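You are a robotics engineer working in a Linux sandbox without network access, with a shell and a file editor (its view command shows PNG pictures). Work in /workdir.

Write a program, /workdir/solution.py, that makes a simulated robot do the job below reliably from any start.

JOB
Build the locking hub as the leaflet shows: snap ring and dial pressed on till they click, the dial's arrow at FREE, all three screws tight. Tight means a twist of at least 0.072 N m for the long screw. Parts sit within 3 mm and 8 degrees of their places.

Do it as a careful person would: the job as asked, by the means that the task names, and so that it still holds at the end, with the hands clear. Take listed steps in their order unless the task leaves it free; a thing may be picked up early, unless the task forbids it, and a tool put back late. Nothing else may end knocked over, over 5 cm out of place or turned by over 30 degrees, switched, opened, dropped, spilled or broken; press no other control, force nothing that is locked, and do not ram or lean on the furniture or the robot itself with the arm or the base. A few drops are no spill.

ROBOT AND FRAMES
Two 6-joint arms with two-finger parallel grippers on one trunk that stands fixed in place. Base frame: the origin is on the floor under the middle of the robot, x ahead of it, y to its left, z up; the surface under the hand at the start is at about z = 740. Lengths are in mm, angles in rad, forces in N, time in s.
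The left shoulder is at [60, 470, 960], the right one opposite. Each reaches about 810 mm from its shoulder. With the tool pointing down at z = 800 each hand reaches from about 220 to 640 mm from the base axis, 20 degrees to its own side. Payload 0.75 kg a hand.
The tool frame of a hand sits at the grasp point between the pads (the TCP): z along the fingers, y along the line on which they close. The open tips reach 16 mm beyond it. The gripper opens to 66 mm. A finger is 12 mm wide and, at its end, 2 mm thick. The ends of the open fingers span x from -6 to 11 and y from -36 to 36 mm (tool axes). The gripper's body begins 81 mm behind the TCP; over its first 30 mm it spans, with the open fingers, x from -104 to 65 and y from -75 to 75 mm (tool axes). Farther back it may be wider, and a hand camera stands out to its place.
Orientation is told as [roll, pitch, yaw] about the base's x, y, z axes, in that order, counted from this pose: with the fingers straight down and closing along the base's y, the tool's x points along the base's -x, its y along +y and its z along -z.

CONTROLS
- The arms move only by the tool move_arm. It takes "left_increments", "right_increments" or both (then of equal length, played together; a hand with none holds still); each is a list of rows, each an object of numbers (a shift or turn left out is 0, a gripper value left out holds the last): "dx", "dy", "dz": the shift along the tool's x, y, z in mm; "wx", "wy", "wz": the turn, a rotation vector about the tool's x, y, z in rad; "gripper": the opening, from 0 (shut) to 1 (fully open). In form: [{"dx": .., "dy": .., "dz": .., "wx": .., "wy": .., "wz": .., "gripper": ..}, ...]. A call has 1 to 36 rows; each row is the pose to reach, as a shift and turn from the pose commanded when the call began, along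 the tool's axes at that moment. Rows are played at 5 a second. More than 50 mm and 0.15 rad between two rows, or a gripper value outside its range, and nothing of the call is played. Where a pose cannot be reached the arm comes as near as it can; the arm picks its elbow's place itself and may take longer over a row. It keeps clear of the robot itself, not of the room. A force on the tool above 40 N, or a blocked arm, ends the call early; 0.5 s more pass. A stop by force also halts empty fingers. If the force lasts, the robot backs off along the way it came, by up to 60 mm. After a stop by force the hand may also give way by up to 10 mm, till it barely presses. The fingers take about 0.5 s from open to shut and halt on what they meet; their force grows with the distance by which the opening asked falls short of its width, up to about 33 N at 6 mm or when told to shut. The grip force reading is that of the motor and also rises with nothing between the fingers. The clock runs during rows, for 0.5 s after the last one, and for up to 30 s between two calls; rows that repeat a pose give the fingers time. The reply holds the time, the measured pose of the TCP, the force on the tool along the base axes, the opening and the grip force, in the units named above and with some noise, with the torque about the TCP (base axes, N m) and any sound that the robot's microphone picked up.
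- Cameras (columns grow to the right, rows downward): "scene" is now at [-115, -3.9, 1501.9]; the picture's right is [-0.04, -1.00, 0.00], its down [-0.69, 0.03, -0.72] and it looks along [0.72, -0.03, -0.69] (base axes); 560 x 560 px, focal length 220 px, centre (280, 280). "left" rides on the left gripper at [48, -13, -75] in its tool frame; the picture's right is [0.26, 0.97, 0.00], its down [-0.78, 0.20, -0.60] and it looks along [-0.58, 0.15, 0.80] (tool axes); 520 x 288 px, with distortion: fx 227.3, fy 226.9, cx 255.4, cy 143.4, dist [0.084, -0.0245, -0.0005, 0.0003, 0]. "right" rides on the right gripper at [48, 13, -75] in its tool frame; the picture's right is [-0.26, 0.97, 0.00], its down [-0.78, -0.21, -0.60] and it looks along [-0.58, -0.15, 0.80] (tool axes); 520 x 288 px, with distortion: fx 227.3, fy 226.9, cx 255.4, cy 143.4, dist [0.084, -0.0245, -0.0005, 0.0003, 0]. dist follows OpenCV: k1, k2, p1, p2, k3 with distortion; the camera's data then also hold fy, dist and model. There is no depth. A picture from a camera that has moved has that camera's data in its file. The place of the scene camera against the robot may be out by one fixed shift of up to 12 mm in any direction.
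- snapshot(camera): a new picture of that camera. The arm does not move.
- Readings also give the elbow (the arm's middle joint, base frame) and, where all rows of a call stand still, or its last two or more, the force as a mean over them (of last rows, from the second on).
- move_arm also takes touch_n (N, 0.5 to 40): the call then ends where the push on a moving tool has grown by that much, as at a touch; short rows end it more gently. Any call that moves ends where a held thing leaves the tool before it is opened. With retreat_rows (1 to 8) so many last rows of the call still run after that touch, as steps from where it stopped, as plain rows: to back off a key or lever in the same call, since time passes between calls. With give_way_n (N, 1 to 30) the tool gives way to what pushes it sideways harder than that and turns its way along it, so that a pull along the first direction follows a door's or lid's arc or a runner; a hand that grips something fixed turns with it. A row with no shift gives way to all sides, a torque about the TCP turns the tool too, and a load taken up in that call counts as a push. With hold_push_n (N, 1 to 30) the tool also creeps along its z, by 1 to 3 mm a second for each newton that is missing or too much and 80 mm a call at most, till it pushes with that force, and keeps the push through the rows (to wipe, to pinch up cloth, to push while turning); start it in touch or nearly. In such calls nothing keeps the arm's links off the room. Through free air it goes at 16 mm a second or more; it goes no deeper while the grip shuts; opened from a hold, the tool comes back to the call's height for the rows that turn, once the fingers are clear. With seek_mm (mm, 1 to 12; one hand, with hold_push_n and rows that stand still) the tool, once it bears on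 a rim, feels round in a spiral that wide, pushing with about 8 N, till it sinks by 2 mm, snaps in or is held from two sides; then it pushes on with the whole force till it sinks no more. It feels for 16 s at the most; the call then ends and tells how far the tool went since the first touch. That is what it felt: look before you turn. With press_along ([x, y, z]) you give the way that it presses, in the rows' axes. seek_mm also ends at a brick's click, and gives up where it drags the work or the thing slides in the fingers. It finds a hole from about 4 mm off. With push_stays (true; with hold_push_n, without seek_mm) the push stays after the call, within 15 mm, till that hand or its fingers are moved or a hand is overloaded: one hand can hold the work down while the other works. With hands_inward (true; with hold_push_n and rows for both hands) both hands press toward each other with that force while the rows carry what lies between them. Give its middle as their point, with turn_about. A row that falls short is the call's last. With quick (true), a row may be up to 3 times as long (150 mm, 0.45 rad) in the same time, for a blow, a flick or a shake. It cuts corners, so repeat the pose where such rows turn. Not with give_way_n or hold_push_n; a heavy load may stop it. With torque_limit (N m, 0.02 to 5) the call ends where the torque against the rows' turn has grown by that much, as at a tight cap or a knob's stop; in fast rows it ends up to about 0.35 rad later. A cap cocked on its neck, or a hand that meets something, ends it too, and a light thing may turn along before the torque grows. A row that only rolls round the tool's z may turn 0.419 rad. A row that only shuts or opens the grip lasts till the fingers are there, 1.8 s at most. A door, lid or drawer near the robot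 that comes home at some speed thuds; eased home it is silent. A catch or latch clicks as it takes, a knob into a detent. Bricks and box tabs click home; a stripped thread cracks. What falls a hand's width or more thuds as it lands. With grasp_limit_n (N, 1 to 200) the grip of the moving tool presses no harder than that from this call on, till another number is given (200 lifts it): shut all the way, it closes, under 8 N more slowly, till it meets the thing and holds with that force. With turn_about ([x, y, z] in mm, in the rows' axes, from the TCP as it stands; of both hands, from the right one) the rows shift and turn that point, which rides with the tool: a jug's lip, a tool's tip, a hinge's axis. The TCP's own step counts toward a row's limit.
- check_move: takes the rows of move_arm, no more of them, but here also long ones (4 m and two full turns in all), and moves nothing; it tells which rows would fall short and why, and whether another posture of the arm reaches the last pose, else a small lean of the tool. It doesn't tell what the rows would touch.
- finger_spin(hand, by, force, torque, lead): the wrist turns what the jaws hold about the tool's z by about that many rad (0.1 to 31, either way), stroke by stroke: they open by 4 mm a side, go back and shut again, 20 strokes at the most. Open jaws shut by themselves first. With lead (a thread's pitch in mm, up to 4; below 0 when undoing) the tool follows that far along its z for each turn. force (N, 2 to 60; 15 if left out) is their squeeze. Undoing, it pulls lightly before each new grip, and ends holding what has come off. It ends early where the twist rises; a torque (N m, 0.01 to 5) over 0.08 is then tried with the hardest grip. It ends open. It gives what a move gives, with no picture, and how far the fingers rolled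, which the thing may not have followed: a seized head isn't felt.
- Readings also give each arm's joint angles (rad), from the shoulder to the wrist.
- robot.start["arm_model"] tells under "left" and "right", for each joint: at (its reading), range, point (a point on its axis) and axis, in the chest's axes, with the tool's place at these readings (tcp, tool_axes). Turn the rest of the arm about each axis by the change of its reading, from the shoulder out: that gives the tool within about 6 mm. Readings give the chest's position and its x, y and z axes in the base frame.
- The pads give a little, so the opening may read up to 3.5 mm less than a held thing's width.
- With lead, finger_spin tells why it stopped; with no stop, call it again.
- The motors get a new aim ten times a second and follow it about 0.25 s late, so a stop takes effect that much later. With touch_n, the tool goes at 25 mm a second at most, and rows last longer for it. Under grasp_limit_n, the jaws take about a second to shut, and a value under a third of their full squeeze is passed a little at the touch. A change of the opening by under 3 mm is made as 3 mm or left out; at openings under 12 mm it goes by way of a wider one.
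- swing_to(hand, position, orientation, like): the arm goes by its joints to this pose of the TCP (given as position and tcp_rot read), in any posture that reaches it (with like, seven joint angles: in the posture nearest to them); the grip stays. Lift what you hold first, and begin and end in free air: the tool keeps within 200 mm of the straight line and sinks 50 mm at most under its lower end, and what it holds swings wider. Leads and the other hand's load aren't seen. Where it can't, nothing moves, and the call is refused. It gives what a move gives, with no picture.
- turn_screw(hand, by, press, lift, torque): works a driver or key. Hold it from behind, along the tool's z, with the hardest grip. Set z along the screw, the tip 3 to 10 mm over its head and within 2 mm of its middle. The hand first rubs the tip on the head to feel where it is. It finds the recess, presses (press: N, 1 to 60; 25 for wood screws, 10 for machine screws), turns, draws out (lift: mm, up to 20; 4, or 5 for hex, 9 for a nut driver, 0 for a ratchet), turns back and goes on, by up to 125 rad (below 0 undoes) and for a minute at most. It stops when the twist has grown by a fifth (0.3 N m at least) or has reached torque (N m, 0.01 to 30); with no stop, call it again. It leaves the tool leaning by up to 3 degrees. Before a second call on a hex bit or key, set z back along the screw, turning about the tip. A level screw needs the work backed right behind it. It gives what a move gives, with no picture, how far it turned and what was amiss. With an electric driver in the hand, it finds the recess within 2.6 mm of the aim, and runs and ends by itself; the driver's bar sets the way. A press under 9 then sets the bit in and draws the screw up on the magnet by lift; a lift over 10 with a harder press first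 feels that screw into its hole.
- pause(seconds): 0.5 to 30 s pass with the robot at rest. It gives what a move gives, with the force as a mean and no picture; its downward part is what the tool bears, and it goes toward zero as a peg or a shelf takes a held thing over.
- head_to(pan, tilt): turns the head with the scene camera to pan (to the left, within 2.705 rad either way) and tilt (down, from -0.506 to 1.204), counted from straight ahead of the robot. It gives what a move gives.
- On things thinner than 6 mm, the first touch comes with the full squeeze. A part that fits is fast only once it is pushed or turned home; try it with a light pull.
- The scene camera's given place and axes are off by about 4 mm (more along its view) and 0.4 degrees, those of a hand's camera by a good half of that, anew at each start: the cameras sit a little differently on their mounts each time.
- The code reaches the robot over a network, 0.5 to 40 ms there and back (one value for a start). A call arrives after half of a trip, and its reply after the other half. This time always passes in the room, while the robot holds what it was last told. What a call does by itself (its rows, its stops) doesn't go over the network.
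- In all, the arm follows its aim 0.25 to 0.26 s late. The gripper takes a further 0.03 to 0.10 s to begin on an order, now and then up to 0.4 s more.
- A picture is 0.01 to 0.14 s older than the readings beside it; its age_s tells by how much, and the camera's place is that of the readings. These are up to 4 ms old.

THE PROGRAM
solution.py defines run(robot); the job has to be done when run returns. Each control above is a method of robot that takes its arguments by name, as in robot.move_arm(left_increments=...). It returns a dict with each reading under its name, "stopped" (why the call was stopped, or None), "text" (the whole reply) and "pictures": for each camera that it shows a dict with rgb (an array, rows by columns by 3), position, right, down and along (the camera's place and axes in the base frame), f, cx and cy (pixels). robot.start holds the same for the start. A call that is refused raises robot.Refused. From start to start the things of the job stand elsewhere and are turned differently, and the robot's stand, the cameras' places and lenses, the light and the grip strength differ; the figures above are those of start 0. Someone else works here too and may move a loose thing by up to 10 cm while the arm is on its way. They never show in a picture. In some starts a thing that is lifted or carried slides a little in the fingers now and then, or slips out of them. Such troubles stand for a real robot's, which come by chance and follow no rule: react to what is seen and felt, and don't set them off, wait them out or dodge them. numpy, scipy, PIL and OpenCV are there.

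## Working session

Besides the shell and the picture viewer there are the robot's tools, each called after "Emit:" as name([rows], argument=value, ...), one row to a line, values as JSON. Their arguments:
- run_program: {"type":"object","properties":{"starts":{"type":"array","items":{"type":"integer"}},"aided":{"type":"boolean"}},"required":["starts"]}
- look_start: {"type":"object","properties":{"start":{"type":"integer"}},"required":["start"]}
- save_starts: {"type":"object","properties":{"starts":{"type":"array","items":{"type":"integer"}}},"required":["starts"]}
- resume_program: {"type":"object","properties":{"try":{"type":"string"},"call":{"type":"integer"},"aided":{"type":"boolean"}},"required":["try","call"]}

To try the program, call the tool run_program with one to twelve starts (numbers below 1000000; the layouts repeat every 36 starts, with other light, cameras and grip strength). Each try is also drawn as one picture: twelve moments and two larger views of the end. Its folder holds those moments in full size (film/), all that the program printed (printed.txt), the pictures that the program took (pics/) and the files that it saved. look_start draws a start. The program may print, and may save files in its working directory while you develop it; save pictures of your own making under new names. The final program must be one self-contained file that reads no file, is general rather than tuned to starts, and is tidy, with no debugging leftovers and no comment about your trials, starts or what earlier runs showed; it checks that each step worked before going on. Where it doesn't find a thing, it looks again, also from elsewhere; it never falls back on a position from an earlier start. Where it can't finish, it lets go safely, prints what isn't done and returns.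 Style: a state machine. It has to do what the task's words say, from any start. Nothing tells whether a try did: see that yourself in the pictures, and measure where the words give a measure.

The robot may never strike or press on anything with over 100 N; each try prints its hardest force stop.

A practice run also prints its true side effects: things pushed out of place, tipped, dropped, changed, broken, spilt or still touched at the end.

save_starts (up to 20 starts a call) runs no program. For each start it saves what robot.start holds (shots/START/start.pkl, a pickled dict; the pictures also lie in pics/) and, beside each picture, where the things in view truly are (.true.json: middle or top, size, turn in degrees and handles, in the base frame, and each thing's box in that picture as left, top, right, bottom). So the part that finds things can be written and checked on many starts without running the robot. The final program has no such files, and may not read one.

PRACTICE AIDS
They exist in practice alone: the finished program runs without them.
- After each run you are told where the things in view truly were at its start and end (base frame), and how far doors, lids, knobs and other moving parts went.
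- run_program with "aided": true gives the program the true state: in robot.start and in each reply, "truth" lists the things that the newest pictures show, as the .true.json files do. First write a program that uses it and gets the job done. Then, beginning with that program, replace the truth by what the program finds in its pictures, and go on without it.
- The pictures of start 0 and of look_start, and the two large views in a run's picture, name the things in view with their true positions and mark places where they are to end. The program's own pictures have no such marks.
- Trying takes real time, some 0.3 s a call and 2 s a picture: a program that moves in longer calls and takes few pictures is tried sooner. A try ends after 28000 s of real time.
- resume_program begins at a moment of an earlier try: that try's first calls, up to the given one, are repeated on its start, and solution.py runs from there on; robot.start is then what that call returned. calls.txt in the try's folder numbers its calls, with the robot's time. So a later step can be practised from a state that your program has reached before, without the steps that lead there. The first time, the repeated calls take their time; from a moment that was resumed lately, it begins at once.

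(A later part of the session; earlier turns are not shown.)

```bash
cd /workdir; cat src/e_shapes.py src/f_plan.py
```

```text
# ---------------------------------------------------------------- the parts of the hub
#
# A part's frame lies in the middle of its underside, with its axes as the base's once it is fitted.
# The base's frame lies in the middle of the flange's top.

FLANGE = 770.0
BOLT_CIRCLE = 37.5
SCREW_PLACES = [polar(BOLT_CIRCLE, np.radians(a)) for a in (0, 130, -130)]
PIN_PLACES = [polar(BOLT_CIRCLE, np.radians(a)) for a in (45, -45)]
ARROW = [(1.55, -12.2), (1.55, 7.7), (4.5, 7.7), (0, 20.1), (-4.5, 7.7), (-1.55, 7.7), (-1.55, -12.2), (1.55, -12.2)]


def holes(radius, z, places):
    return [circle(radius, z, LIGHT, place, hole=True) for place in places]


def tabs(inner, outer, half, z, tone, hole=False):
    """The outline of two lugs or keyways, to the left and to the right."""
    corners = np.array([(half, inner), (half, outer), (-half, outer), (-half, inner)])
    return [rim(side * corners, z, tone, 1.0, hole) for side in (1, -1)]


def between_tabs(edges):
    return edges[abs(edges[:, 0]) > 5.5]


def ring(outer, inner, height, tone, bevel):
    return Shape(walls=[Wall(polygon(outer), 0, height, tone, bevel),
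                        Wall(polygon(inner), 0, height, tone + 0.5 * LIGHT, bevel, brow=LIGHT, hole=True)],
                 tubes=[tube(outer - 1, 0.5, height - 0.5, inner + 0.8)])


BASE = Shape([*holes(2.45, 0, SCREW_PLACES), *holes(4.05, 0, PIN_PLACES), circle(6.75, 33.1, ANY),
              *[circle(5.1, -18.2, LIGHT, corner) for corner in rectangle(46.35, 58.4)[:4]]],
             [Wall(rectangle(58.6, 70.75), -29, -22, DARK, 0.4, step=4.0),
              Wall(polygon(48.05), -22, 0, ANY, 0.0, foot=False, brow=ANY)],
             [tube(47.0, -22, -0.5), tube(9.5, 0, 24), tube(7.5, 0, 32)])
PIN = Shape(walls=[Wall(polygon(3.95, n=28), 0, 26, DARK, 0.7)], tubes=[tube(3.3, 0.8, 25.2)])
WASHER = ring(19.0, 11.5, 4, YELLOW, 0.35)
GEAR = Shape([rim([polar(11.65, k * np.pi / 3 + np.pi / 6)[:2] for k in range(7)], 20, LIGHT, 1.5, hole=True)],
             [Wall(polygon(18.65), 0, 20, DARK, 0.5)], [tube(17.5, 0.6, 19.4, 12.5)])
SNAP_RING = ring(14.0, 8.45, 6, YELLOW, 0.3)
SPRING = Shape(walls=[Wall(polygon(24.35), 0.5, 26, BLUE, 0.0), Wall(polygon(20.4), 0.5, 26, BLUE, 0.0, hole=True)],
               tubes=[tube(23.5, 1, 25, 21.5)])
BODY = Shape([circle(44.9, 34, LIGHT), between_tabs(circle(30.1, 34, LIGHT, hole=True)), *holes(2.95, 34, SCREW_PLACES),
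              *holes(3.95, 34, PIN_PLACES), *tabs(31.5, 35.05, 3.95, 34, LIGHT, hole=True)],
             [Wall(polygon(45.05), 0, 34, ANY, 0.5, top=False)], [tube(44.2, 0.6, 33.5, 30.8)])
CLUTCH = Shape(walls=[Wall(polygon(29.5), 0.8, 14, YELLOW, 0.0),
                      *[Wall(rectangle(3.6, 2.9, (0, y)), 0.8, 14, YELLOW, 0.0, step=1.5) for y in (-30.9, 30.9)]],
               tubes=[tube(28.9, 1.2, 13.6, 18), *[tube(2.8, 1.2, 13.6, centre=(0, y)) for y in (-30.5, 30.5)]])
CAM = Shape([circle(7.0, 25.6, ANY)],
            [Wall(polygon(27.0), 5.6, 14.3, LIGHT), Wall(polygon(6.9), 14.3, 25.6, ANY, foot=False, top=False)],
            [tube(26.3, 6.1, 13.8), tube(6.3, 13, 25.1)])
COVER = Shape([circle(7.5, 20, ANY, hole=True), *holes(2.95, 20, SCREW_PLACES), circle(3.0, 20, GREEN, (0, 30.7)),
               circle(3.0, 20, RED, (0, -30.7))],
              [Wall(polygon(45.0), 0.6, 20, DARK, 0.05, brow=ANY)], [tube(44.2, 1.0, 19.5, 8.0)])
SCREW = Shape([circle(2.75, 64, LIGHT, hole=True)],
              [Wall(polygon(4.55, n=30), 60.5, 64, ANY, 0.65, step=1.0), Wall(polygon(2.5), 0, 60, ANY, top=False, step=3.0)],
              [tube(3.85, 60.7, 63.3)])
DIAL = Shape([rim(ARROW, 25, LIGHT, 1.3)],
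             [Wall(polygon(26.5), 1.0, 8, RED), Wall(rectangle(6.15, 21.75), 8, 25, RED, 0.4, foot=False)],
             [tube(25.7, 1.5, 7.5), *[tube(5.7, 7, 24.3, centre=(0, y)) for y in np.linspace(-15.5, 15.5, 9)]])

DRIVER = Shape(walls=[Wall(polygon(2.95), 4, 43.5, ANY, foot=False, top=False),
                      Wall(rounded_square(13.1, 3.0), 43.5, 47.5, YELLOW, 0.8, top=False),
                      Wall(rounded_square(12.1, 3.0), 55.1, 57.6, 0.5 * DARK - YELLOW, 0.0, top=False),
                      Wall(rounded_square(16.3), 66.3, 88, DARK, foot=False, top=False),
                      Wall(rounded_square(16.3), 88, 90.1, YELLOW, 0.0, top=False),
                      Wall(rounded_square(15.6), 90.9, 93, YELLOW, 0.0, foot=False)],
               tubes=[tube(11.2, 44, 66), tube(15.1, 66, 90.5), tube(2.3, 4, 43)])
BOARD = Shape(holes(4.2, 18, [(-35.4, 69.6), (35.4, 69.6)]), [Wall(rectangle(75.5, 100.8), 0, 12, YELLOW, step=12.0)])
HOLDER = Shape(walls=[Wall(rectangle(30, 69.3), 0, 12, YELLOW, step=4.0),
                      Wall(rectangle(14, 59), 12, 51, YELLOW, foot=False, brow=LIGHT, step=4.0)],
               tubes=[tube(13, 12, 50, centre=(0, y)) for y in np.linspace(-46, 46, 9)])


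class Part(Thing):
    """A loose part, how it is gripped, and where it goes. Its pose is where it was last seen.

    period: the turn after which it looks the same (0 if round). span: its width between the fingers.
    aside: how far from its axis the fingers close. low: how far above its underside the fingertips end.
    avoid: how far the fingers must keep round from its lugs or keyways. steep: the most lean that it is lifted with.
    mate: the shape that it is aimed by. play: how far off its mate's axis it may be when it is lowered.
    entry, free, seat: how high over the flange it meets its mate, is let go, and is at home.
    push: the most force that it is lowered with. force: the most that it is pressed home with, if it has to be.
    """

    def __init__(self, name, shape, radius, height, span, low, entry, free, seat, period=0.0, aside=0.0, avoid=0.0,
                 steep=1.0, place=(0, 0), mate=BASE, play=1.7, squeeze=200.0, spare=7.0, push=3.0, force=0.0):
        super().__init__(shape, None)
        self.name, self.radius, self.height, self.period, self.mate = name, radius, height, period, mate
        self.span, self.low, self.aside, self.avoid, self.steep, self.squeeze = span, low, aside, avoid, steep, squeeze
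        self.entry, self.free, self.seat, self.play, self.push, self.force = entry, free, seat, play, push, force
        self.opening = min(span + 2 * spare, OPENING)
        self.home = pose([place[0], place[1], seat])
        self.rod, self.pressed, self.leads = height > 3 * radius, False, []

    def hull(self, T):
        return apply(T, [polar(self.radius, a, z) for a in np.arange(12) * np.pi / 6 for z in (0, self.height)])

    def leans(self, T):
        return not self.rod and tilt_of(T) > 0.1

    def attitudes(self):
        """The axes that it may have at rest: standing, and, if it is a thin rod, lying."""
        turns = np.arange(12 if self.shape is PIN else 24) * np.pi / 12
        return [[np.eye(3)], [rot_z(turn) @ rot_y(np.pi / 2) for turn in turns]][:1 + (self.radius < 10)]

    def laid(self, R, place):
        """Its pose when it rests with these axes, with its middle over a place."""
        hull = self.hull(pose(R=R))
        return pose(place - np.r_[hull.mean(0)[:2], hull[:, 2].min()], R)


class Screw(Part):
    """owed: the turning that the fingers still have to give it. untried: the turns that its recess may have."""

    TURNS = np.arange(18) * np.pi / 36

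    def __init__(self, place):
        super().__init__("long screw", SCREW, 4.6, 64, 9.2, 57.5, 54, 4, -6, place=place, mate=COVER, push=6.0)
        self.owed, self.untried, self.tight = 14 * np.pi, np.ones(18, bool), False

    def tried_by(self, first, sweep):
        """The turns of the recess at which a driver takes hold and still has room to twist, as it sweeps clockwise."""
        return (first - self.TURNS) % (np.pi / 2) < sweep - 0.4


def list_parts():
    """The parts in the leaflet's order."""
    return [*[Part("dowel pin", PIN, 4, 26, 8, 15, 0, -8, -11, place=place, play=1.8, push=13.0, force=30.0)
              for place in PIN_PLACES],
            Part("bronze thrust washer", WASHER, 19, 4, 38, -2.5, 24, 5, 0),
            Part("drive gear", GEAR, 19, 20, 38, 8, 33, 6, 4, period=np.pi / 3, push=6.0),
            Part("snap ring", SNAP_RING, 14, 6, 28, -0.5, 33, 27.5, 25, force=36.0),
            Part("return spring", SPRING, 24.5, 26, 49, 15, 26, 2, 0, play=4.0, squeeze=12.0),
            Part("hub body", BODY, 45, 34, 15, 22, 15, 5, 0, period=2 * np.pi, aside=37.2, avoid=0.45),
            Part("clutch ring", CLUTCH, 33.5, 14, 59, 7.5, 34, 28.5, 26, period=np.pi, avoid=0.45),
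            Part("nylon cam", CAM, 27, 26, 14, 16, 40, 36, 35),
            Part("hub cover", COVER, 45, 20, 40.5, 13, 49, 49, 34, period=2 * np.pi, aside=25.0, steep=0.36, spare=3.0,
                 mate=CAM, play=0.9),
            *map(Screw, SCREW_PLACES),
            Part("hub dial", DIAL, 26.5, 25, 53, 2.5, 61, 57, 54, period=2 * np.pi, mate=CAM, spare=6.0, force=36.0)]


def make_driver():
    return Part("stubby screwdriver", DRIVER, 18, 95, 34, 68, 58, 56, 56, period=np.pi / 2)


# ---------------------------------------------------------------- room and grips

HEADINGS = np.radians(np.arange(0, 360, 10))
LEANS = np.array([0.0, 0.1, 0.2, 0.28, 0.35, 0.42, 0.48, 0.54, 0.6, 0.66, 0.72, 0.78, 0.86, 0.94])
SLANTS = (-0.68, -0.6, -0.53, 0.0, 0.3, 0.55, 0.8, 0.88, 0.95)
TURNS = np.array([pose(R=rot_z(turn)) for turn in HEADINGS])
SWING_STEP = 0.06

# Points on the hand, each with the room that it needs.
FINGER_POINTS = np.array([[x, y, 17.6 - s, 0.5 + 0.06 * s] for s in (0, 4, 9, 15, 23, 33, 45, 60, 80)
                          for x in np.linspace(-1.5 - 0.36 * s, 8.3 + 0.2 * s, 3)
                          for y in (0.09 * s, min(2 + 0.4 * s, 24.0))])
BODY_POINTS = np.array([[x, y, -81, 5] for x in (-30, 0, 30) for y in np.arange(-75, 76, 15)]
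                       + [[x, y, z, 4] for x, z in ((57, -68), (70, -85)) for y in (-27, -13, 0, 13, 27)]
                       + [[x, y, -81, 5] for x in (-104, -80, -55) for y in (-30, 0, 30)], float)
WRIST_POINTS = np.array([[0, 0, z, 42.0] for z in (-130, -165, -200)])
SIGHT_LINE = np.array([[48 - 45 * t, y * (1 - t), -75 + 89 * t, 2.0] for t in np.arange(0.15, 0.8, 0.08) for y in (-13, 13)])
PAD = np.array([[x, 0, 18.2 - 0.122 * (8.3 - x) - s] for s in np.arange(0, 9, 0.5)
                for x in np.linspace(-1.5 - 0.36 * s, 8.3 + 0.2 * s, 21)])


def hand_points(opening):
    fingers = [np.c_[points, FINGER_POINTS[:, 3]] for points in on_fingers(FINGER_POINTS[:, :3], opening)]
    return np.vstack([*fingers, BODY_POINTS])


def bulk(arm, opening=0.0):
    """Points on a hand, on its wrist and on what it holds, each with the room that it needs."""
    points = [hand_points(max(arm.width, opening)), WRIST_POINTS]
    if arm.held:
        hull = arm.held.part.hull(arm.held.pose)
        points.append(np.c_[np.vstack([hull, (hull[::2] + hull[1::2]) / 2]), np.full(36, 2.0)])
    return np.vstack(points)


def apart(T, points, other):
    """The room that is left between a hand at poses T and the other hand."""
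    P, others = carry(T, points), bulk(other)
    room = (cdist(P.reshape(-1, 3), apply(other.tool, others[:, :3])) - others[:, 3]).min(1)
    return (room.reshape(P.shape[:-1]) - points[:, 3]).min(-1)


def block(T, top, radius=0.0, half=(0, 0)):
    """Something that stands on the table: a box with rounded corners, or a cylinder."""
    return np.array([T[0, 3], T[1, 3], yaw_of(T), half[0], half[1], radius, top])


def gaps(P, blocks):
    """The distances from points to blocks; below zero inside."""
    x, y, yaw, half_x, half_y, radius, top = np.array(blocks).T
    dx, dy = P[..., :1] - x, P[..., 1:2] - y
    u = abs(dx * np.cos(yaw) + dy * np.sin(yaw)) - half_x
    v = abs(dy * np.cos(yaw) - dx * np.sin(yaw)) - half_y
    side = np.hypot(np.maximum(u, 0), np.maximum(v, 0)) + np.minimum(np.maximum(u, v), 0) - radius
    over = P[..., 2:3] - top
    return np.hypot(np.maximum(side, 0), np.maximum(over, 0)) + np.minimum(np.maximum(side, over), 0)


def clearance(T, points, blocks):
    """The room that is left round the hand at poses T."""
    blocks = np.array(blocks)
    near = gaps(T[..., :3, 3].reshape(-1, 3), blocks).min(0)
    return (gaps(carry(T, points), blocks[near <= max(160.0, near.min())]).min(-1) - points[:, 3]).min(-1)


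def pinch_pose(place, heading, lean):
    """The tool's pose with the lowest few millimetres of the pads round a place, and their ends level with it."""
    pad = PAD @ tool_axes(0, lean).T
    lowest = pad[:, 2].min()
    middle = pad[pad[:, 2] < lowest + 4.0, 0].mean()
    return pose(place - rot_z(heading) @ [middle, 0, lowest], tool_axes(heading, lean))


def grip_pose(part, heading, lean, side=1):
    """The tool's pose in the frame of a part that stands."""
    return pinch_pose(rot_z(heading) @ [0, side * part.aside, part.low], heading, lean)


def lying_grips(part, T):
    """The tool's poses in the frame of a rod that lies at T: near its upper end, with the fingertips just off the ground."""
    place = apply(T, [0, 0, part.height - (6.5 if part.shape is PIN else 11.0)]) - UP * (part.radius - 0.8)
    along = np.arctan2(T[1, 2], T[0, 2])
    return inv(T) @ np.array([pinch_pose(place, along + turn, lean) for turn in (0, np.pi) for lean in SLANTS])


def tips_height(T):
    """The height at which the fingertips end, in the frame that the tool's pose is given in."""
    return apply(T, PAD)[:, 2].min()


def fingertip(R):
    """The point of the tool with which the shut fingers touch a level face."""
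    heights = PAD @ R[2]
    return PAD[heights < heights.min() + 0.8].mean(0)


def swing(arm, T, grip):
    """The tool's poses as it turns clockwise about an upright part that it holds with this grip."""
    start = arm.azimuth(T[:3, 3]) - heading_of(T @ grip)
    return np.array([T @ pose(R=rot_z(start + turn)) for turn in np.arange(2.4, -2.4, -SWING_STEP)]) @ grip


def all_grips(part):
    """A part's grips, by heading and then by side and lean, what each is worth in itself, and which can lift it."""
    sides = (1, -1) if part.aside else (1,)
    grips = np.array([[grip_pose(part, heading, lean, side) for side in sides for lean in LEANS] for heading in HEADINGS])
    allowed = np.where(abs(wrap(HEADINGS, np.pi)) >= part.avoid, 0.0, -9.0)
    leans = np.tile(LEANS, len(sides))
    cost = 0.5 * np.minimum(leans / part.steep, 1) ** 2 + 3.0 * np.maximum(leans - 0.72, 0) * (leans <= part.steep)
    return grips, allowed[:, None] - cost, leans <= part.steep


def ease(arm, T, lift, points, blocks, close=()):
    """How comfortable working poses are, from 0 up to 2, or -1 where they will not do.

    The hand has to reach `lift` mm higher too. It should have room to `blocks`, and a clear view past them,
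    and must not touch those in `close`.
    """
    slack = np.minimum(arm.slack(T), arm.slack(shifted(T, UP * lift)) + 3.0)
    value, reached = np.full(slack.shape, -1.0), slack >= 0
    if reached.any():
        T = T[reached]
        room = np.where(clearance(T, points, close) < 0, -1.0, clearance(T, points, blocks))
        comfort = np.sqrt(np.clip(slack[reached] / 28.0, 0, 1)) + np.sqrt(np.clip(room / 10.0, 0, 1))
        value[reached] = np.where(room < 0, -1.0, comfort * np.where(clearance(T, SIGHT_LINE, blocks) < 0, 0.6, 1.0))
    return value


def longest_arc(arm, poses, points, blocks):
    """The longest run of these poses that an arm can pass through."""
    runs, count = ndimage.label((arm.slack(poses) > 4) & (clearance(poses, points, blocks) > 0))
    return max([poses[runs == k + 1] for k in range(count)], key=len, default=poses[:0])


class Clutter(Thing):
    """Blocks, as something that hides other things in a picture."""

    def __init__(self, blocks):
        super().__init__(self, np.eye(4))
        self.blocks = np.array(blocks)

    def hides(self, P, eye):
        near = self.blocks[gaps(P.mean(0), self.blocks) < 140] if len(P) else []
        if not len(near):
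            return np.zeros(len(P), bool)
        return gaps(P[:, None] + unit(eye - P)[:, None] * np.arange(1.4, 9.0, 0.6)[:, None] ** 2, near).min((1, 2)) < -1


def viewpoints(arm, target, distance, blocks, leans=(0.0, 0.15, 0.3, 0.45, 0.6, 0.75)):
    """Poses from which the hand's camera sees a point just beyond the open fingers, with their headings."""
    sight = unit(np.array([-17.0, 0.0, 50.0]) - arm.mount[:3, 3])
    points, views = hand_points(OPENING), []
    for lean in leans:
        for turn in np.arange(-1.2, 1.21, 0.2):
            R = tool_axes(arm.azimuth(target) + turn, lean)
            T = pose(target - R @ (arm.mount[:3, 3] + distance * sight), R)
            if arm.slack(T) > 6 and clearance(T, points, blocks) > 12:
                views.append((turn, lean, T))
    return views


def watch_pose(arm, R, target, distance, blocks):
    """The pose with these axes from which the camera sees a point between the fingers, backed off till there is room."""
    sight = unit(np.array([10.0, 0.0, 52.0]) - arm.mount[:3, 3])
    T, points = pose(target - R @ (arm.mount[:3, 3] + distance * sight), R), hand_points(OPENING)
    for _ in range(30):
        if clearance(T, points, blocks) > 8:
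            break
        T = shifted(T, UP * 2 - 2 * R[:, 2])
    return arm.raised(T, 0)
```

```bash
cd /workdir; cat src/h_work.py
```

```text
# ---------------------------------------------------------------- the bench

OFFSET_DOUBT = np.array([0.03, 0.015, 0.02, 0.035, 0.04, 0.035, 8.0, 8.0, 5.0])
SIGHTING_DOUBT = [0.25, 0.25, 0.3, 0.003, 0.003, 0.002]
SURE, SEEN, FAINT, UNSEEN = 0.72, 0.55, 0.44, 0.33
ROOM = 22.0
TRUNK = block(np.eye(4), 915.0, half=(135, 200))
TABLE_TOP = block(pose([500, 0, 0]), TABLE, half=(900, 900))
HEAD_ROOM = block(pose([500, 0, 0]), 840.0, half=(900, 900))
FINGER_GAP = 17.0
OVER_COVER = 56.4


def keep_turn(part, T, like):
    """Of the poses in which a part looks just as at T, the one that is turned most like another."""
    turn = yaw_of(inv(T) @ like)
    return T @ pose(R=rot_z(turn - wrap(turn, part.period) if part.period else turn))


class Hold:
    """A part in a hand, with its pose in the tool's frame."""

    def __init__(self, part, pose, width):
        self.part, self.pose, self.width = part, pose, width


class Move:
    """How a part is taken next, and where to: to a place on the table, or, with none, to the hub at some turn."""

    def __init__(self, worth, arm, grip, turn=0.0, place=None, dragged=False):
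        self.worth, self.arm, self.grip, self.turn, self.place, self.dragged = worth, arm, grip, turn, place, dragged
        self.axes = None


NO_MOVE = Move(-9.0, None, None)


def best_move(moves):
    return max(moves, key=lambda move: move.worth, default=NO_MOVE)


class Bench:
    """What is known of the bench and of the arms' errors, and the ways that the hands can take over it."""

    def __init__(self, robot):
        left, right = self.arms = [Arm(robot, "left"), Arm(robot, "right")]
        left.partner, right.partner = right, left
        self.parts, self.driver, self.fitted = list_parts(), make_driver(), []
        self.base, self.sightings = Thing(BASE, None), []
        self.floors, self.holders, self.tall = [], {}, [HEAD_ROOM]
        self.tabletop, self.margin = None, None
        self.setbacks, self.chance = 0, np.random.default_rng(0)

    def loose(self):
        return [part for part in (*self.parts, self.driver) if part not in self.fitted]

    def whim(self, shape=()):
        """Something to add to the worth of choices, so that after a setback another one gets its turn."""
        return self.chance.normal(0, min(0.06 * self.setbacks, 0.25), shape)

    # -- room

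    def outline(self, part, shrink=0.0):
        hull = part.hull(part.pose)
        middle = hull.mean(0)
        if lying(part.pose):
            along = rot_z(np.arctan2(part.pose[1, 2], part.pose[0, 2]))
            return block(pose(middle, along), hull[:, 2].max(), half=(part.height / 2, part.radius))
        return block(pose(middle), hull[:, 2].max() - shrink, np.hypot(*(hull - middle)[:, :2].T).max() - shrink)

    def surroundings(self, without=None):
        """All that the hands have to keep clear of, but for the hub."""
        loose = [part for part in self.loose() if part is not without and part.pose is not None]
        return [TABLE_TOP, TRUNK, *self.floors, *self.holders.values(), *self.tall, *map(self.outline, loose)]

    def hub(self, shrink=0.0):
        """The hub as far as it is built."""
        if self.base.pose is None:
            return []
        T = self.base.pose
        return [block(T, FLANGE - 18, half=(59, 71)), block(T, FLANGE - shrink, 48), block(T, FLANGE + 33 - shrink, 9),
                *[self.outline(part, shrink) for part in self.fitted]]

    def blocks(self, without=None):
        return self.surroundings(without) + self.hub()

    def grounds(self):
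        """What a part could rest on."""
        plate = block(self.base.pose, FLANGE - 22, half=(59, 71))
        return np.array([TABLE_TOP, *self.floors, plate, block(self.base.pose, FLANGE, 48)])

    def grounded(self, part):
        """A part's pose, moved onto what it rests on if it was measured a little over or under that."""
        hull, grounds = part.hull(part.pose), self.grounds()
        lowest = hull[hull[:, 2].argmin()]
        place = lowest if part.leans(part.pose) else hull.mean(0)
        rises = grounds[gaps(np.r_[place[:2], TABLE - 1], grounds) < 0, 6] - lowest[2]
        rise = rises[abs(rises).argmin()]
        return shifted(part.pose, UP * rise) if abs(rise) < 7 and part is not self.driver else part.pose

    def routes(self, arm, T, opening):
        """Paths to a pose: those with room enough, from the lowest on, and at last the roomiest."""
        points, blocks = bulk(arm, opening or 0.0), self.blocks(arm.held and arm.held.part)

        def room(poses):
            return np.minimum(clearance(poses, points, blocks), apart(poses, points, arm.partner) - 10.0).min()

        tight, routes = min(ROOM, room(np.array([arm.tool, T])) + 5.0), []
        for detour, levels in (([], (0, *range(810, 1021, 30))), ([arm.rest], (0, 900, 990))):
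            for level in levels:
                stops = [arm.raised(arm.tool, level), *detour, arm.raised(T, level)]
                across = [q for a, b in zip(stops, stops[1:]) for q in arm.joint_path(arm.joints(a), arm.joints(b))]
                path = arm.line_path(arm.tool, stops[0], 25.0) + across + arm.line_path(stops[-1], T, 20.0)
                routes.append((min(room(np.array([arm.true_pose(q) for q in across])), ROOM if level or detour else tight), path))
                if routes[-1][0] >= ROOM:
                    yield path
                    if level > 880:
                        break
        yield max(routes, key=lambda route: route[0])[1]

    def travel(self, arm, goals, opening=None):
        """Takes a hand, over everything on the way, to a pose or to the first of some poses that it can get to."""
        blocks, first = self.blocks(arm.held and arm.held.part), None
        if not len(goals):
            raise Trouble("there is no room for the hand")
        for T in np.reshape(goals, (-1, 4, 4))[:10]:
            narrow = arm.held or clearance(T, bulk(arm, opening or 0.0), blocks) < ROOM - 5.0
            near = arm.raised(T, T[2, 3] + 20.0) if narrow else T
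            paths = self.routes(arm, near, opening)
            first = first or (T, narrow, next(self.routes(arm, near, opening)))
            path = next(filter(arm.can_follow, paths), None)
            if path:
                break
        else:
            T, narrow, path = first
            say('  NO CHECKED WAY')
        stopped = arm.follow(path, opening)
        if stopped == OUT_OF_REACH or narrow and not stopped:
            stopped = norm(arm.miss(T, PINCH)) > 60.0 or arm.line(T, 8.0)
        if stopped and (stopped != OUT_OF_REACH or norm(arm.miss(T, PINCH)) > 12.0):
            raise Trouble("the hand was stopped on its way")
        return T

    def park(self, arm):
        self.travel(arm, arm.rest)

    def use(self, arm):
        """Clears the other hand out of this one's way."""
        other = arm.partner
        if other.tool[1, 3] * -other.sign < 370 or other.tool[2, 3] < 940:
            self.park(other)

    # -- the hub, and the arms' errors

    def landmarks(self):
        """What the hub is known by in a picture, and the rest of it."""
        marks = [part for part in self.fitted if part.shape in (BODY, CLUTCH, CAM, COVER)]
        return [self.base, *marks], [part for part in self.fitted if part not in marks]

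    def locate(self, arm, picture, q, span, sigmas, hiding=()):
        """Finds the hub in a picture taken with joints q, and takes that into the estimate of the arms' errors."""
        marks, rest = self.landmarks()
        doubts = {picture: doubt(sigmas, picture, self.base.pose)}
        found = peaks(BASE, picture, [self.base.pose], span, 4, self.fitted)
        starts = [self.base.pose @ inv(T) @ picture.pose for T in found]
        fit = max((Fit(marks, [picture], doubts, (8, 5, 3, 2), {picture: start}, hiding=[*rest, *hiding])
                   for start in starts), key=Fit.score)
        say('  hub', arm.side, 'pic', picture.index, 'score %.2f' % fit.score(), untwist(inv(self.base.pose) @ picture.pose @ inv(fit.poses[picture]) @ self.base.pose) * DEG)
        note(fit)
        if fit.score() < SEEN:
            return None
        picture.pose = fit.poses[picture]
        covariance = 0.3 * fit.covariance(picture) + doubt(SIGHTING_DOUBT, picture, self.base.pose)
        self.sightings.append((arm, q, inv(picture.pose) @ self.base.pose, np.linalg.inv(np.linalg.cholesky(covariance))))
        return picture.pose

    def calibrate(self, base_doubt=1e-3):
        """Finds the arms' errors, and the base's place if that is in doubt, from all sightings of the hub."""
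        base = np.r_[self.base.pose[:2, 3], yaw_of(self.base.pose)]
        scale, believed = np.r_[OFFSET_DOUBT, OFFSET_DOUBT, base_doubt * np.array([1, 1, 0.01])], np.r_[np.zeros(18), base]

        def misses(x):
            self.base.pose = pose([x[18], x[19], FLANGE], rot_z(x[20]))
            for arm, offsets in zip(self.arms, (x[:9], x[9:18])):
                arm.offsets, arm.trim = offsets, np.eye(4)
            world = inv(self.base.pose)
            return np.concatenate([(x - believed) / scale] + [weight @ untwist(seen @ world @ arm.true_pose(q) @ arm.mount)
                                                              for arm, q, seen, weight in self.sightings])

        start = np.r_[self.arms[0].offsets, self.arms[1].offsets, base]
        left = misses(least_squares(misses, start, x_scale=scale, loss="soft_l1", f_scale=2.0, max_nfev=12).x)
        say('  calibrated', len(self.sightings), 'rms %.2f' % np.sqrt((left[21:] ** 2).mean()), *[arm.offsets * np.r_[[100] * 6, 1, 1, 1] for arm in self.arms], self.base.pose[:2, 3])
        for arm in self.arms:
            arm.set_trim(np.eye(4))

    # -- plans

    def free_spots(self, part, dragged):
        """Free places on the table that a part can be carried or dragged to: the roomiest near a few handy points."""
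        grid, blocks = self.tabletop, self.blocks(part)[1:]
        room = np.minimum(gaps(grid, blocks).min(1), self.margin - 25.0) - part.radius
        wishes = self.base.pose[:3, 3] * [1, 0, 1] + [[-150, y, 0] for y in (0, 90, -90, 220, -220, 380, -380)]
        if dragged:
            way = part.pose[:3, 3] + np.linspace(0, 1, 16)[:, None, None] * (grid - part.pose[:3, 3])
            rooms = gaps(way, blocks).min(2) - part.radius
            room = np.where(rooms.min(0) > np.minimum(rooms[0] - 1.0, 8.0), room, 0.0)
            wishes = [part.pose[:3, 3] + polar(r, a) for r in (80, 160) for a in np.radians([95, 135, 180, 225, 265])]
        merits = [np.minimum(room, 45) - 0.3 * np.linalg.norm(grid - wish, axis=1) - 1e6 * (room < 14) for wish in wishes]
        return [pose(grid[k]) for k in sorted({int(merit.argmax()) for merit in merits}) if room[k] >= 14]

    def comfort(self, part, poses, lift, opening):
        """For each arm, how comfortable these poses are for the hand that takes a part."""
        outside, hub = self.surroundings(part), self.hub(1.5)
        return np.array([ease(arm, poses, lift, hand_points(opening), outside, hub) for arm in self.arms])

    def route(self, part):
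        """The first move of the best way to bring a part home: at once, or set down once or twice on the way."""
        grips, worth, lifts = all_grips(part)

        def turned(E):
            return np.array([np.roll(E, -k, 1) for k in range(len(HEADINGS))])

        def both(A, B, allowed=lifts):
            return np.where((np.minimum(A, B) >= 0) & allowed, np.minimum(A, B) + 0.15 * np.maximum(A, B) + worth, -9)

        def best(value, step=1, spot=None, dragged=False):
            value = value + self.whim(value.shape) / 2 + self.whim((2, 1, 1))
            k, side, heading, j = np.unravel_index(value.argmax(), value.shape)
            place = None if spot is None else spot @ TURNS[k]
            return Move(value.max(), self.arms[side], grips[heading, j], HEADINGS[k * step], place, dragged)

        here = self.comfort(part, part.pose @ grips, self.lift(part) + 5, part.opening)
        here = np.minimum(here, np.maximum(here - 1.2 * abs((part.pose @ grips)[..., 2, 1]), 0))
        step = max(1, round(part.period / HEADINGS[1]))
        homes = turned(self.comfort(part, self.goal(part, part.free) @ grips, part.entry - part.free + 25, part.span + 4))[::step]
        moves = [best(both(here, homes), step)]
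        if moves[0].worth < 1.5 and part.shape is not SCREW:
            slides = not lifts.all() and part.pose[2, 3] < TABLE + 4
            spots = [(spot, dragged) for dragged in (False, True)[:1 + slides] for spot in self.free_spots(part, dragged)]
            tables = [turned(self.comfort(part, spot @ grips, 30, part.opening)) for spot, _ in spots]
            last = [both(E, homes.max(0)).max((1, 2, 3)) for E in tables]
            slight = (abs(wrap(HEADINGS - yaw_of(part.pose))) < 0.6)[:, None, None, None]
            for (spot, dragged), E, end in zip(spots, tables, last):
                first = both(here, E, slight if dragged else lifts)
                further = [(E, end), max(zip(tables, last), key=lambda pair: pair[1].max())]
                later = np.array([max(np.minimum(both(A, B).max((1, 2, 3)), e).max() for B, e in further) for A in E])
                for cost, onward in ((0.35, end[:, None, None, None]), (0.7, later[:, None, None, None])):
                    moves.append(best(np.minimum(first, onward) + 0.1 * (first + onward - 4) - cost, 1, spot, dragged))
        return best_move(moves)

    def raising(self, part, T):
        """The first move for a rod that lies at T: slantwise to the hub or to stand on the table, or else to lie handier."""
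        grips, moves = lying_grips(part, T), []
        slantwise = grips[:, 2, 2] < -0.48

        def comfort(places, lift=30.0):
            return self.comfort(part, places[:, None] @ grips, lift, part.opening)

        def low(places):
            E = comfort(places)
            return E + 0.7 * (E >= 0)

        release = part.free + max(part.low - min(map(tips_height, grips[slantwise])), 0)
        homes = np.where(slantwise, comfort(self.goal(part, release) @ TURNS, part.entry - release + 25), -1)
        here, options = low(T[None]), [(0.0, [None] * len(TURNS), homes)]
        for spot in self.free_spots(part, False):
            places = np.array([part.laid(turn[:3, :3] @ T[:3, :3], spot[:3, 3]) for turn in TURNS])
            onward = np.minimum(low(places), homes.max(1, keepdims=True)).max((0, 2))
            options.append((0.7, places, np.minimum(low(places), onward[:, None])))
            if part.shape is PIN:
                options.append((0.4, spot @ TURNS, np.where(slantwise, comfort(spot @ TURNS), -1)))
        for cost, places, E in options:
            value = np.where(np.minimum(here, E) >= 0, np.minimum(here, E) + 0.15 * (here + E - 4), -9) - cost
            value += 0.6 * -grips[:, 2, 2] * slantwise + self.whim(value.shape) / 2
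            side, k, j = np.unravel_index(value.argmax(), value.shape)
            moves.append(Move(value.max(), self.arms[side], grips[j], HEADINGS[k], places[k]))
        return best_move(moves)

    def way_down(self, arm):
        """The handiest place at which the held part can be stood on the table."""
        part, grip, moves = arm.held.part, inv(arm.held.pose), []
        for spot in self.free_spots(part, False):
            comfort = ease(arm, spot @ TURNS @ grip, 30, hand_points(part.opening), self.surroundings(), self.hub())
            moves.append(Move(comfort.max() + self.whim(), arm, grip, 0.0, spot @ TURNS[comfort.argmax()]))
        return best_move(moves)

    def finger_stroke(self, screw):
        """The hand and the poses with which the fingers turn a screw farthest in one stroke."""
        T = self.goal(screw, OVER_COVER - screw.low)
        points, blocks = hand_points(FINGER_GAP), self.surroundings()
        strokes = [(arm, lean, longest_arc(arm, swing(arm, T, grip_pose(screw, 0, lean)), points, blocks))
                   for arm in self.arms for lean in LEANS[2:]]
        arm, _, poses = max(strokes, key=lambda stroke: min(SWING_STEP * len(stroke[2]), 2.0) - stroke[1] + self.whim())
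        say('  stroke', arm.side, 'lean', _, 'span', round(np.degrees(SWING_STEP * len(poses))))
        return arm, poses[max(len(poses) // 2 - 18, 0):][:36]

    def driver_grip(self, screws):
        """The grip on the driver with which it can try these screws at most turns of their recesses."""
        driver, blocks, moves = self.driver, self.surroundings(self.driver), []
        for arm in self.arms:
            for lean in np.arange(0.3, 1.21, 0.1):
                grips = np.array([grip_pose(driver, heading, lean) for heading in HEADINGS])
                comfort = ease(arm, driver.pose @ grips, 50, hand_points(driver.opening), blocks, self.hub())
                arcs = [longest_arc(arm, swing(arm, self.goal(screw, driver.entry + 3), grips[0]),
                                    hand_points(driver.span), blocks) for screw in screws]
                for grip, value in zip(grips[comfort > 0], comfort[comfort > 0]):
                    share = sum(screw.tried_by(yaw_of(arc[0] @ inv(grip)), SWING_STEP * len(arc))[screw.untried].mean()
                                for screw, arc in zip(screws, arcs) if len(arc))
                    spare = sum(min(SWING_STEP * len(arc), 2.1) for arc in arcs) / len(arcs)
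                    moves.append(Move(share + 0.3 * spare + 0.3 * value - 0.5 * lean + self.whim(), arm, grip))
        return best_move(moves)

    def lift(self, part):
        """How far a part must rise to be clear of what it stands in or on."""
        blocks = np.array(self.blocks(part))
        under = gaps(np.r_[part.pose[:2, 3], TABLE - 1], blocks) < 0
        return max(20.0, blocks[under, 6].max() + 8.0 - part.pose[2, 3])

    def goal(self, part, height, turn=0.0):
        """The pose of a part that is lined up with its mate, at a height over the flange."""
        mate = next((other for other in self.fitted if other.shape is part.mate), self.base)
        frame = self.base.pose if mate is self.base else mate.pose @ inv(mate.home)
        place = apply(frame, [*part.home[:2, 3], part.entry])
        return pose([place[0], place[1], FLANGE + height], rot_z(yaw_of(self.base.pose) + turn))

    def vantage(self, arm, part, R):
        """Poses with about these axes from which the hand's camera sees a part a little from the side, the best first."""
        blocks, clutter, hull = self.blocks(), Clutter(self.blocks(part)), part.hull(part.pose)
        P = np.vstack([hull[1::2], 0.3 * hull[::2] + 0.7 * hull[1::2], 0.7 * hull[::2] + 0.3 * hull[1::2]])
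        top, views = apply(part.pose, [0, 0, (0.5 if lying(part.pose) else 0.8) * part.height]), []
        for turn, nod, side, ahead in product((0, 0.5, -0.5), (0, 0.3, 0.55), (45, -45), (0, 14)):
            axes = rot_z(turn) @ R @ rot_y(nod)
            T = watch_pose(arm, axes, top + axes @ [-ahead, side, 0], 135 + part.radius, blocks)
            seen = np.mean([arm.sees(T, P + shift) for shift in 5 * np.vstack([np.eye(3), -np.eye(3)])], 0)
            seen = (seen * ~clutter.hides(P, apply(T, arm.mount[:3, 3]))).mean()
            views.append((abs(turn) + 0.8 * nod + T[2, 3] / 100 - 4 * seen - 0.1 * min(arm.slack(T), 0) + 3 * self.whim(), T))
        return ranked(views)

    def posts(self, arm, target, unlike=None):
        """Where the other hand can watch this one at work on a point, the best first; maybe unlike a camera's place."""
        eye, points, blocks = arm.partner, hand_points(OPENING)[::2, :3], self.blocks(arm.held and arm.held.part)
        hand = apply(arm.tool, points)
        hand, spindle, posts = np.vstack([hand, hand + UP * 50, hand - UP * 25]), [self.hub()[2]], []
        off_centre = norm((target - self.base.pose[:3, 3])[:2]) > 8
        for distance in (200, 225, 250, 300):
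            for turn, lean, T in viewpoints(eye, (target + self.base.pose[:3, 3]) / 2, distance, blocks):
                room, ray = cdist(apply(T, points), hand).min(), unit(apply(T, eye.mount[:3, 3]) - target)
                crosswise = abs(unit(ray[:2]) @ arm.tool[:2, 1])
                hidden = off_centre and gaps(target + ray * np.arange(15, 60, 5)[:, None], spindle).min() < 8
                worth = min(room, 62) / 10 + 2 * crosswise - 2 * hidden - 2 * abs(lean - 0.45) - 0.4 * abs(turn) - distance / 80
                if unlike is not None:
                    worth += 8 * min(norm(ray - unit(unlike - target)), 0.7)
                posts.append((3 * self.whim() - worth, T))
        return ranked(posts)
```

```bash
cd /workdir; cat runs/051_start0/printed.txt | tail -20; grep -v "calibrated\|  hub \|push \|poke \|approach\|stroke\|TEXT" runs/051_start0/dbg.txt | cut -c1-260 | tail -75; cat tmp/dev.py; cat tmp/x23.py
```

```text
fitted 7 troubles 3
 expected nylon cam 0.76
 expected hub cover 0.77
 expected long screw 0.77
 expected long screw 0.76
 expected long screw 0.76
 expected hub dial 0.73
 expected stubby screwdriver 0.72
 sought clutch ring 0.30 0 None 
fixtures 0.95 0.81 [422.49 161.25 741.88   0.1 ] [639.87 147.94 740.51  14.35] [851.   -37.   740.     1.15]
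 expected nylon cam 0.79
 expected hub cover 0.82
 expected long screw 0.71
 expected long screw 0.79
 expected long screw 0.62
 expected hub dial 0.72
 expected stubby screwdriver 0.73
 sought clutch ring 0.26 0 None 
fixtures 0.94 0.85 [423.16 161.61 741.65  -0.27] [638.88 147.21 740.65  14.22] [851.   -28.   740.     1.15]
 expected nylon cam 0.76
 expected hub cover 0.81
 expected long screw 0.73
 expected long screw 0.69
 expected long screw 0.72
 expected hub dial 0.74
 expected stubby screwdriver 0.72
 sought clutch ring 0.34 1 None 
TROUBLE Trouble no hand can take the clutch ring in plan setbacks 5 t 922
TROUBLE Trouble no hand can take the clutch ring in plan setbacks 6 t 937
fixtures 0.94 0.82 [422.49 161.32 741.78   0.1 ] [639.31 145.91 741.85  14.48] [851.   -25.   740.     1.15]
 expected clutch ring 0.38
 expected nylon cam 0.76
 expected hub cover 0.77
 expected long screw 0.79
 expected long screw 0.69
 expected long screw 0.63
 expected hub dial 0.70
 expected stubby screwdriver 0.72
 sought clutch ring 0.31 0 None 
fixtures 0.93 0.78 [423.19 161.4  742.09   0.08] [639.39 148.2  740.62  14.39] [851.   -37.   740.     1.15]
 expected nylon cam 0.76
 expected hub cover 0.81
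 expected long screw 0.75
 expected long screw 0.77
 expected long screw 0.71
 expected hub dial 0.71
 expected stubby screwdriver 0.72
 sought clutch ring 0.18 0 None 
fixtures 0.90 0.88 [422.49 160.88 741.74   0.08] [640.   147.01 740.52  14.43] [851.   -43.   740.     1.15]
 expected nylon cam 0.75
 expected hub cover 0.77
 expected long screw 0.72
 expected long screw 0.74
 expected long screw 0.77
 expected hub dial 0.69
 expected stubby screwdriver 0.68
 sought clutch ring 0.31 0 None 
fixtures 0.94 0.80 [421.95 160.97 742.31   0.14] [638.59 146.78 741.71  14.49] [851.   -49.   740.     1.15]
 expected nylon cam 0.76
 expected hub cover 0.77
 expected long screw 0.73
 expected long screw 0.69
 expected long screw 0.75
 expected hub dial 0.73
 expected stubby screwdriver 0.70
 sought clutch ring 0.12 0 None 
fixtures 0.96 0.82 [423.05 162.   741.55   0.01] [639.19 147.6  741.27  14.5 ] [851.   -43.   740.     1.15]
 expected nylon cam 0.79
 expected hub cover 0.82
 expected long screw 0.73
 expected long screw 0.77
 expected long screw 0.74
 expected hub dial 0.69
 expected stubby screwdriver 0.75
 sought clutch ring 0.25 0 None 
END t 1382 real 1731 fitted 7 tight 0 troubles 3


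import pickle as _pk, time as _time, os, copy
np.set_printoptions(precision=2, suppress=True, linewidth=220)
DEG = np.array([1, 1, 1, 57.3, 57.3, 57.3])
class Rec:
    """dev wrapper: counts calls, keeps replies"""
    def __init__(s, robot, n=0):
        s._r = robot; s.n = n; s.start = robot.start; s.Refused = robot.Refused; s.truth = robot.start.get('truth') or []; s.t = 0; s.last = None
        global REC; REC = s
    def __getattr__(s, name):
        if name.startswith('_'): raise AttributeError(name)
        f = getattr(s._r, name)
        def call(**kw):
            r = f(**kw); s.n += 1; s.last = r; s.t = r.get('t', s.t)
            if r.get('truth'): s.truth = r['truth']
            if r.get('stopped'): say('  [%d] STOPPED: %s' % (s.n, r['stopped'][:150]))
            elif name != 'snapshot' and extra(r).strip() and 'every row' not in r['text']: say('  [%d] TEXT: %s' % (s.n, extra(r)[:160]))
            return r
        return call
def extra(r):
    skip = ('t:', 'left_', 'right_', 'chest', 'head pan', 'right joints', 'left joints', 'stops so far')
    return ' | '.join(l for l in r['text'].split('\n') if not l.startswith(skip))
_out = open('dbg.txt', 'w'); _t0 = _time.time()
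def say(*a):
    print(*a, file=_out); _out.flush()
PICS = []
_look = Arm.look
def look(self, *others):
    p = _look(self, *others); r = REC.last
    p.index = len(PICS); PICS.append(0)
    with open('pics.pkl', 'ab') as f:
        _pk.dump(dict(side=self.side, pic=r['pictures'][self.side], place=p.pose.copy(), tool=self.tool.copy(), q=self.q.copy(), width=self.width,
                      truth=r.get('truth'), call=REC.n, mount=self.mount.copy(), blocked=np.packbits(p.blocked)), f)
    return p
Arm.look = look
def shape_name(sh): return next((k for k, v in globals().items() if v is sh), None)
def note(fit):
    with open('fits2.pkl', 'ab') as f:
        for p in fit.poses:
            if isinstance(p, Picture):
                shown = {t for (q, t) in fit.matches if q is p}
                _pk.dump((p.index, fit.poses[p], [(shape_name(t.shape), T, t in shown) for t, T in fit.poses.items() if not isinstance(t, Picture)]), f)
def note_pose(p, shape, T):
    with open('fits2.pkl', 'ab') as f: _pk.dump((p.index, p.pose, [(shape_name(shape), T, True)]), f)
_follow = Arm.follow
def follow(self, path, opening=None, free=True, **o):
    q0 = self.q.copy(); r = _follow(self, path, opening, free, **o)
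    with open('moves.pkl', 'ab') as f:
        _pk.dump(dict(side=self.side, q0=q0, goal=path[-1], q=self.q.copy(), way=self.way.copy(), n=len(path), free=free, stop=r, force=self.force, call=REC.n,
                      err=self.tool[:3, 3] - self.true_pose(path[-1])[:3, 3], cmd=self.command.copy()), f)
    return r
Arm.follow = follow
def tpose(t):
    return pose([*t['centre'][:2], t['foot_top_z'][0]], rot_z(np.radians(t['yaw']) + np.pi / 2))
def truth_of(w, part, T):
    ts = sorted([t for t in REC.truth if t['name'] == part.name], key=lambda t: norm(np.array(t['centre'][:2]) - T[:2, 3]))[:1]
    return ' '.join('TRUE %d %d z%d..%d yaw %d tilt %d' % (*t['centre'][:2], *t['foot_top_z'], t['yaw'] + 90, t['tilt']) for t in ts)
class _P(_pk.Pickler):
    def persistent_id(s, o):
        if isinstance(o, Rec): return ('rec',)
        if isinstance(o, Shape) and shape_name(o): return ('g', shape_name(o))
        if isinstance(o, type) and globals().get(o.__name__) is o and o.__module__ == Job.__module__: return ('g', o.__name__)
class _U(_pk.Unpickler):
    def persistent_load(s, i): return REC if i[0] == 'rec' else globals()[i[1]]
def mark_point(w, tag):
    with open('ck_%s.pkl' % tag, 'wb') as f: _P(f).dump((REC.n, w))
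    say('== %s call %d t %.0f real %.0f' % (tag, REC.n, REC.t, _time.time() - _t0))
def restore(robot, path):
    Rec(robot); n, w = _U(open(path, 'rb')).load(); REC.n = n
    w.arms[0].partner, w.arms[1].partner = w.arms[::-1]
    for p, q in zip(w.parts, list_parts() if len(w.parts) == 14 else []): p.__dict__.update({k: v for k, v in q.__dict__.items() if k not in ('pose', 'mate', 'owed', 'untried', 'tight', 'pressed')})
    return w
def drive(w, state, stop=None, most=12, limit=9000):
    import traceback
    n = 0
    while state and not (stop and stop(w, state)):
        try: state = state()
        except (Trouble, REC.Refused, np.linalg.LinAlgError) as t:
            say('TROUBLE', type(t).__name__, t, 'in', state.__name__, 'setbacks', w.setbacks, 't', round(REC.t)); n += 1; w.setbacks += 1
            if not isinstance(t, Trouble): say(traceback.format_exc()[-900:])
            state = w.recover if w.setbacks < PATIENCE + 8 else None
            if n > most: print('too many troubles'); break
        except Exception:
            say('CRASH', traceback.format_exc()[-1500:]); print('crash'); break
        if _time.time() - _t0 > limit: print('out of time'); break
    say('END t %.0f real %.0f fitted %d tight %d troubles %d' % (REC.t, _time.time() - _t0, len(w.fitted), 3 - len(w.slack_screws()), n))
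    print('fitted %d troubles %d' % (len(w.fitted), n))
def run(robot):
    w = Job(Rec(robot))
    prepare = w.prepare
    def stop(w, state):
        if len(w.fitted) == 10 and any(p.shape is SCREW for p in w.parts):
            w.parts = [p for p in w.parts if p.shape is not SCREW]
        return False
    drive(w, w.prepare, stop, most=10, limit=3300)
```

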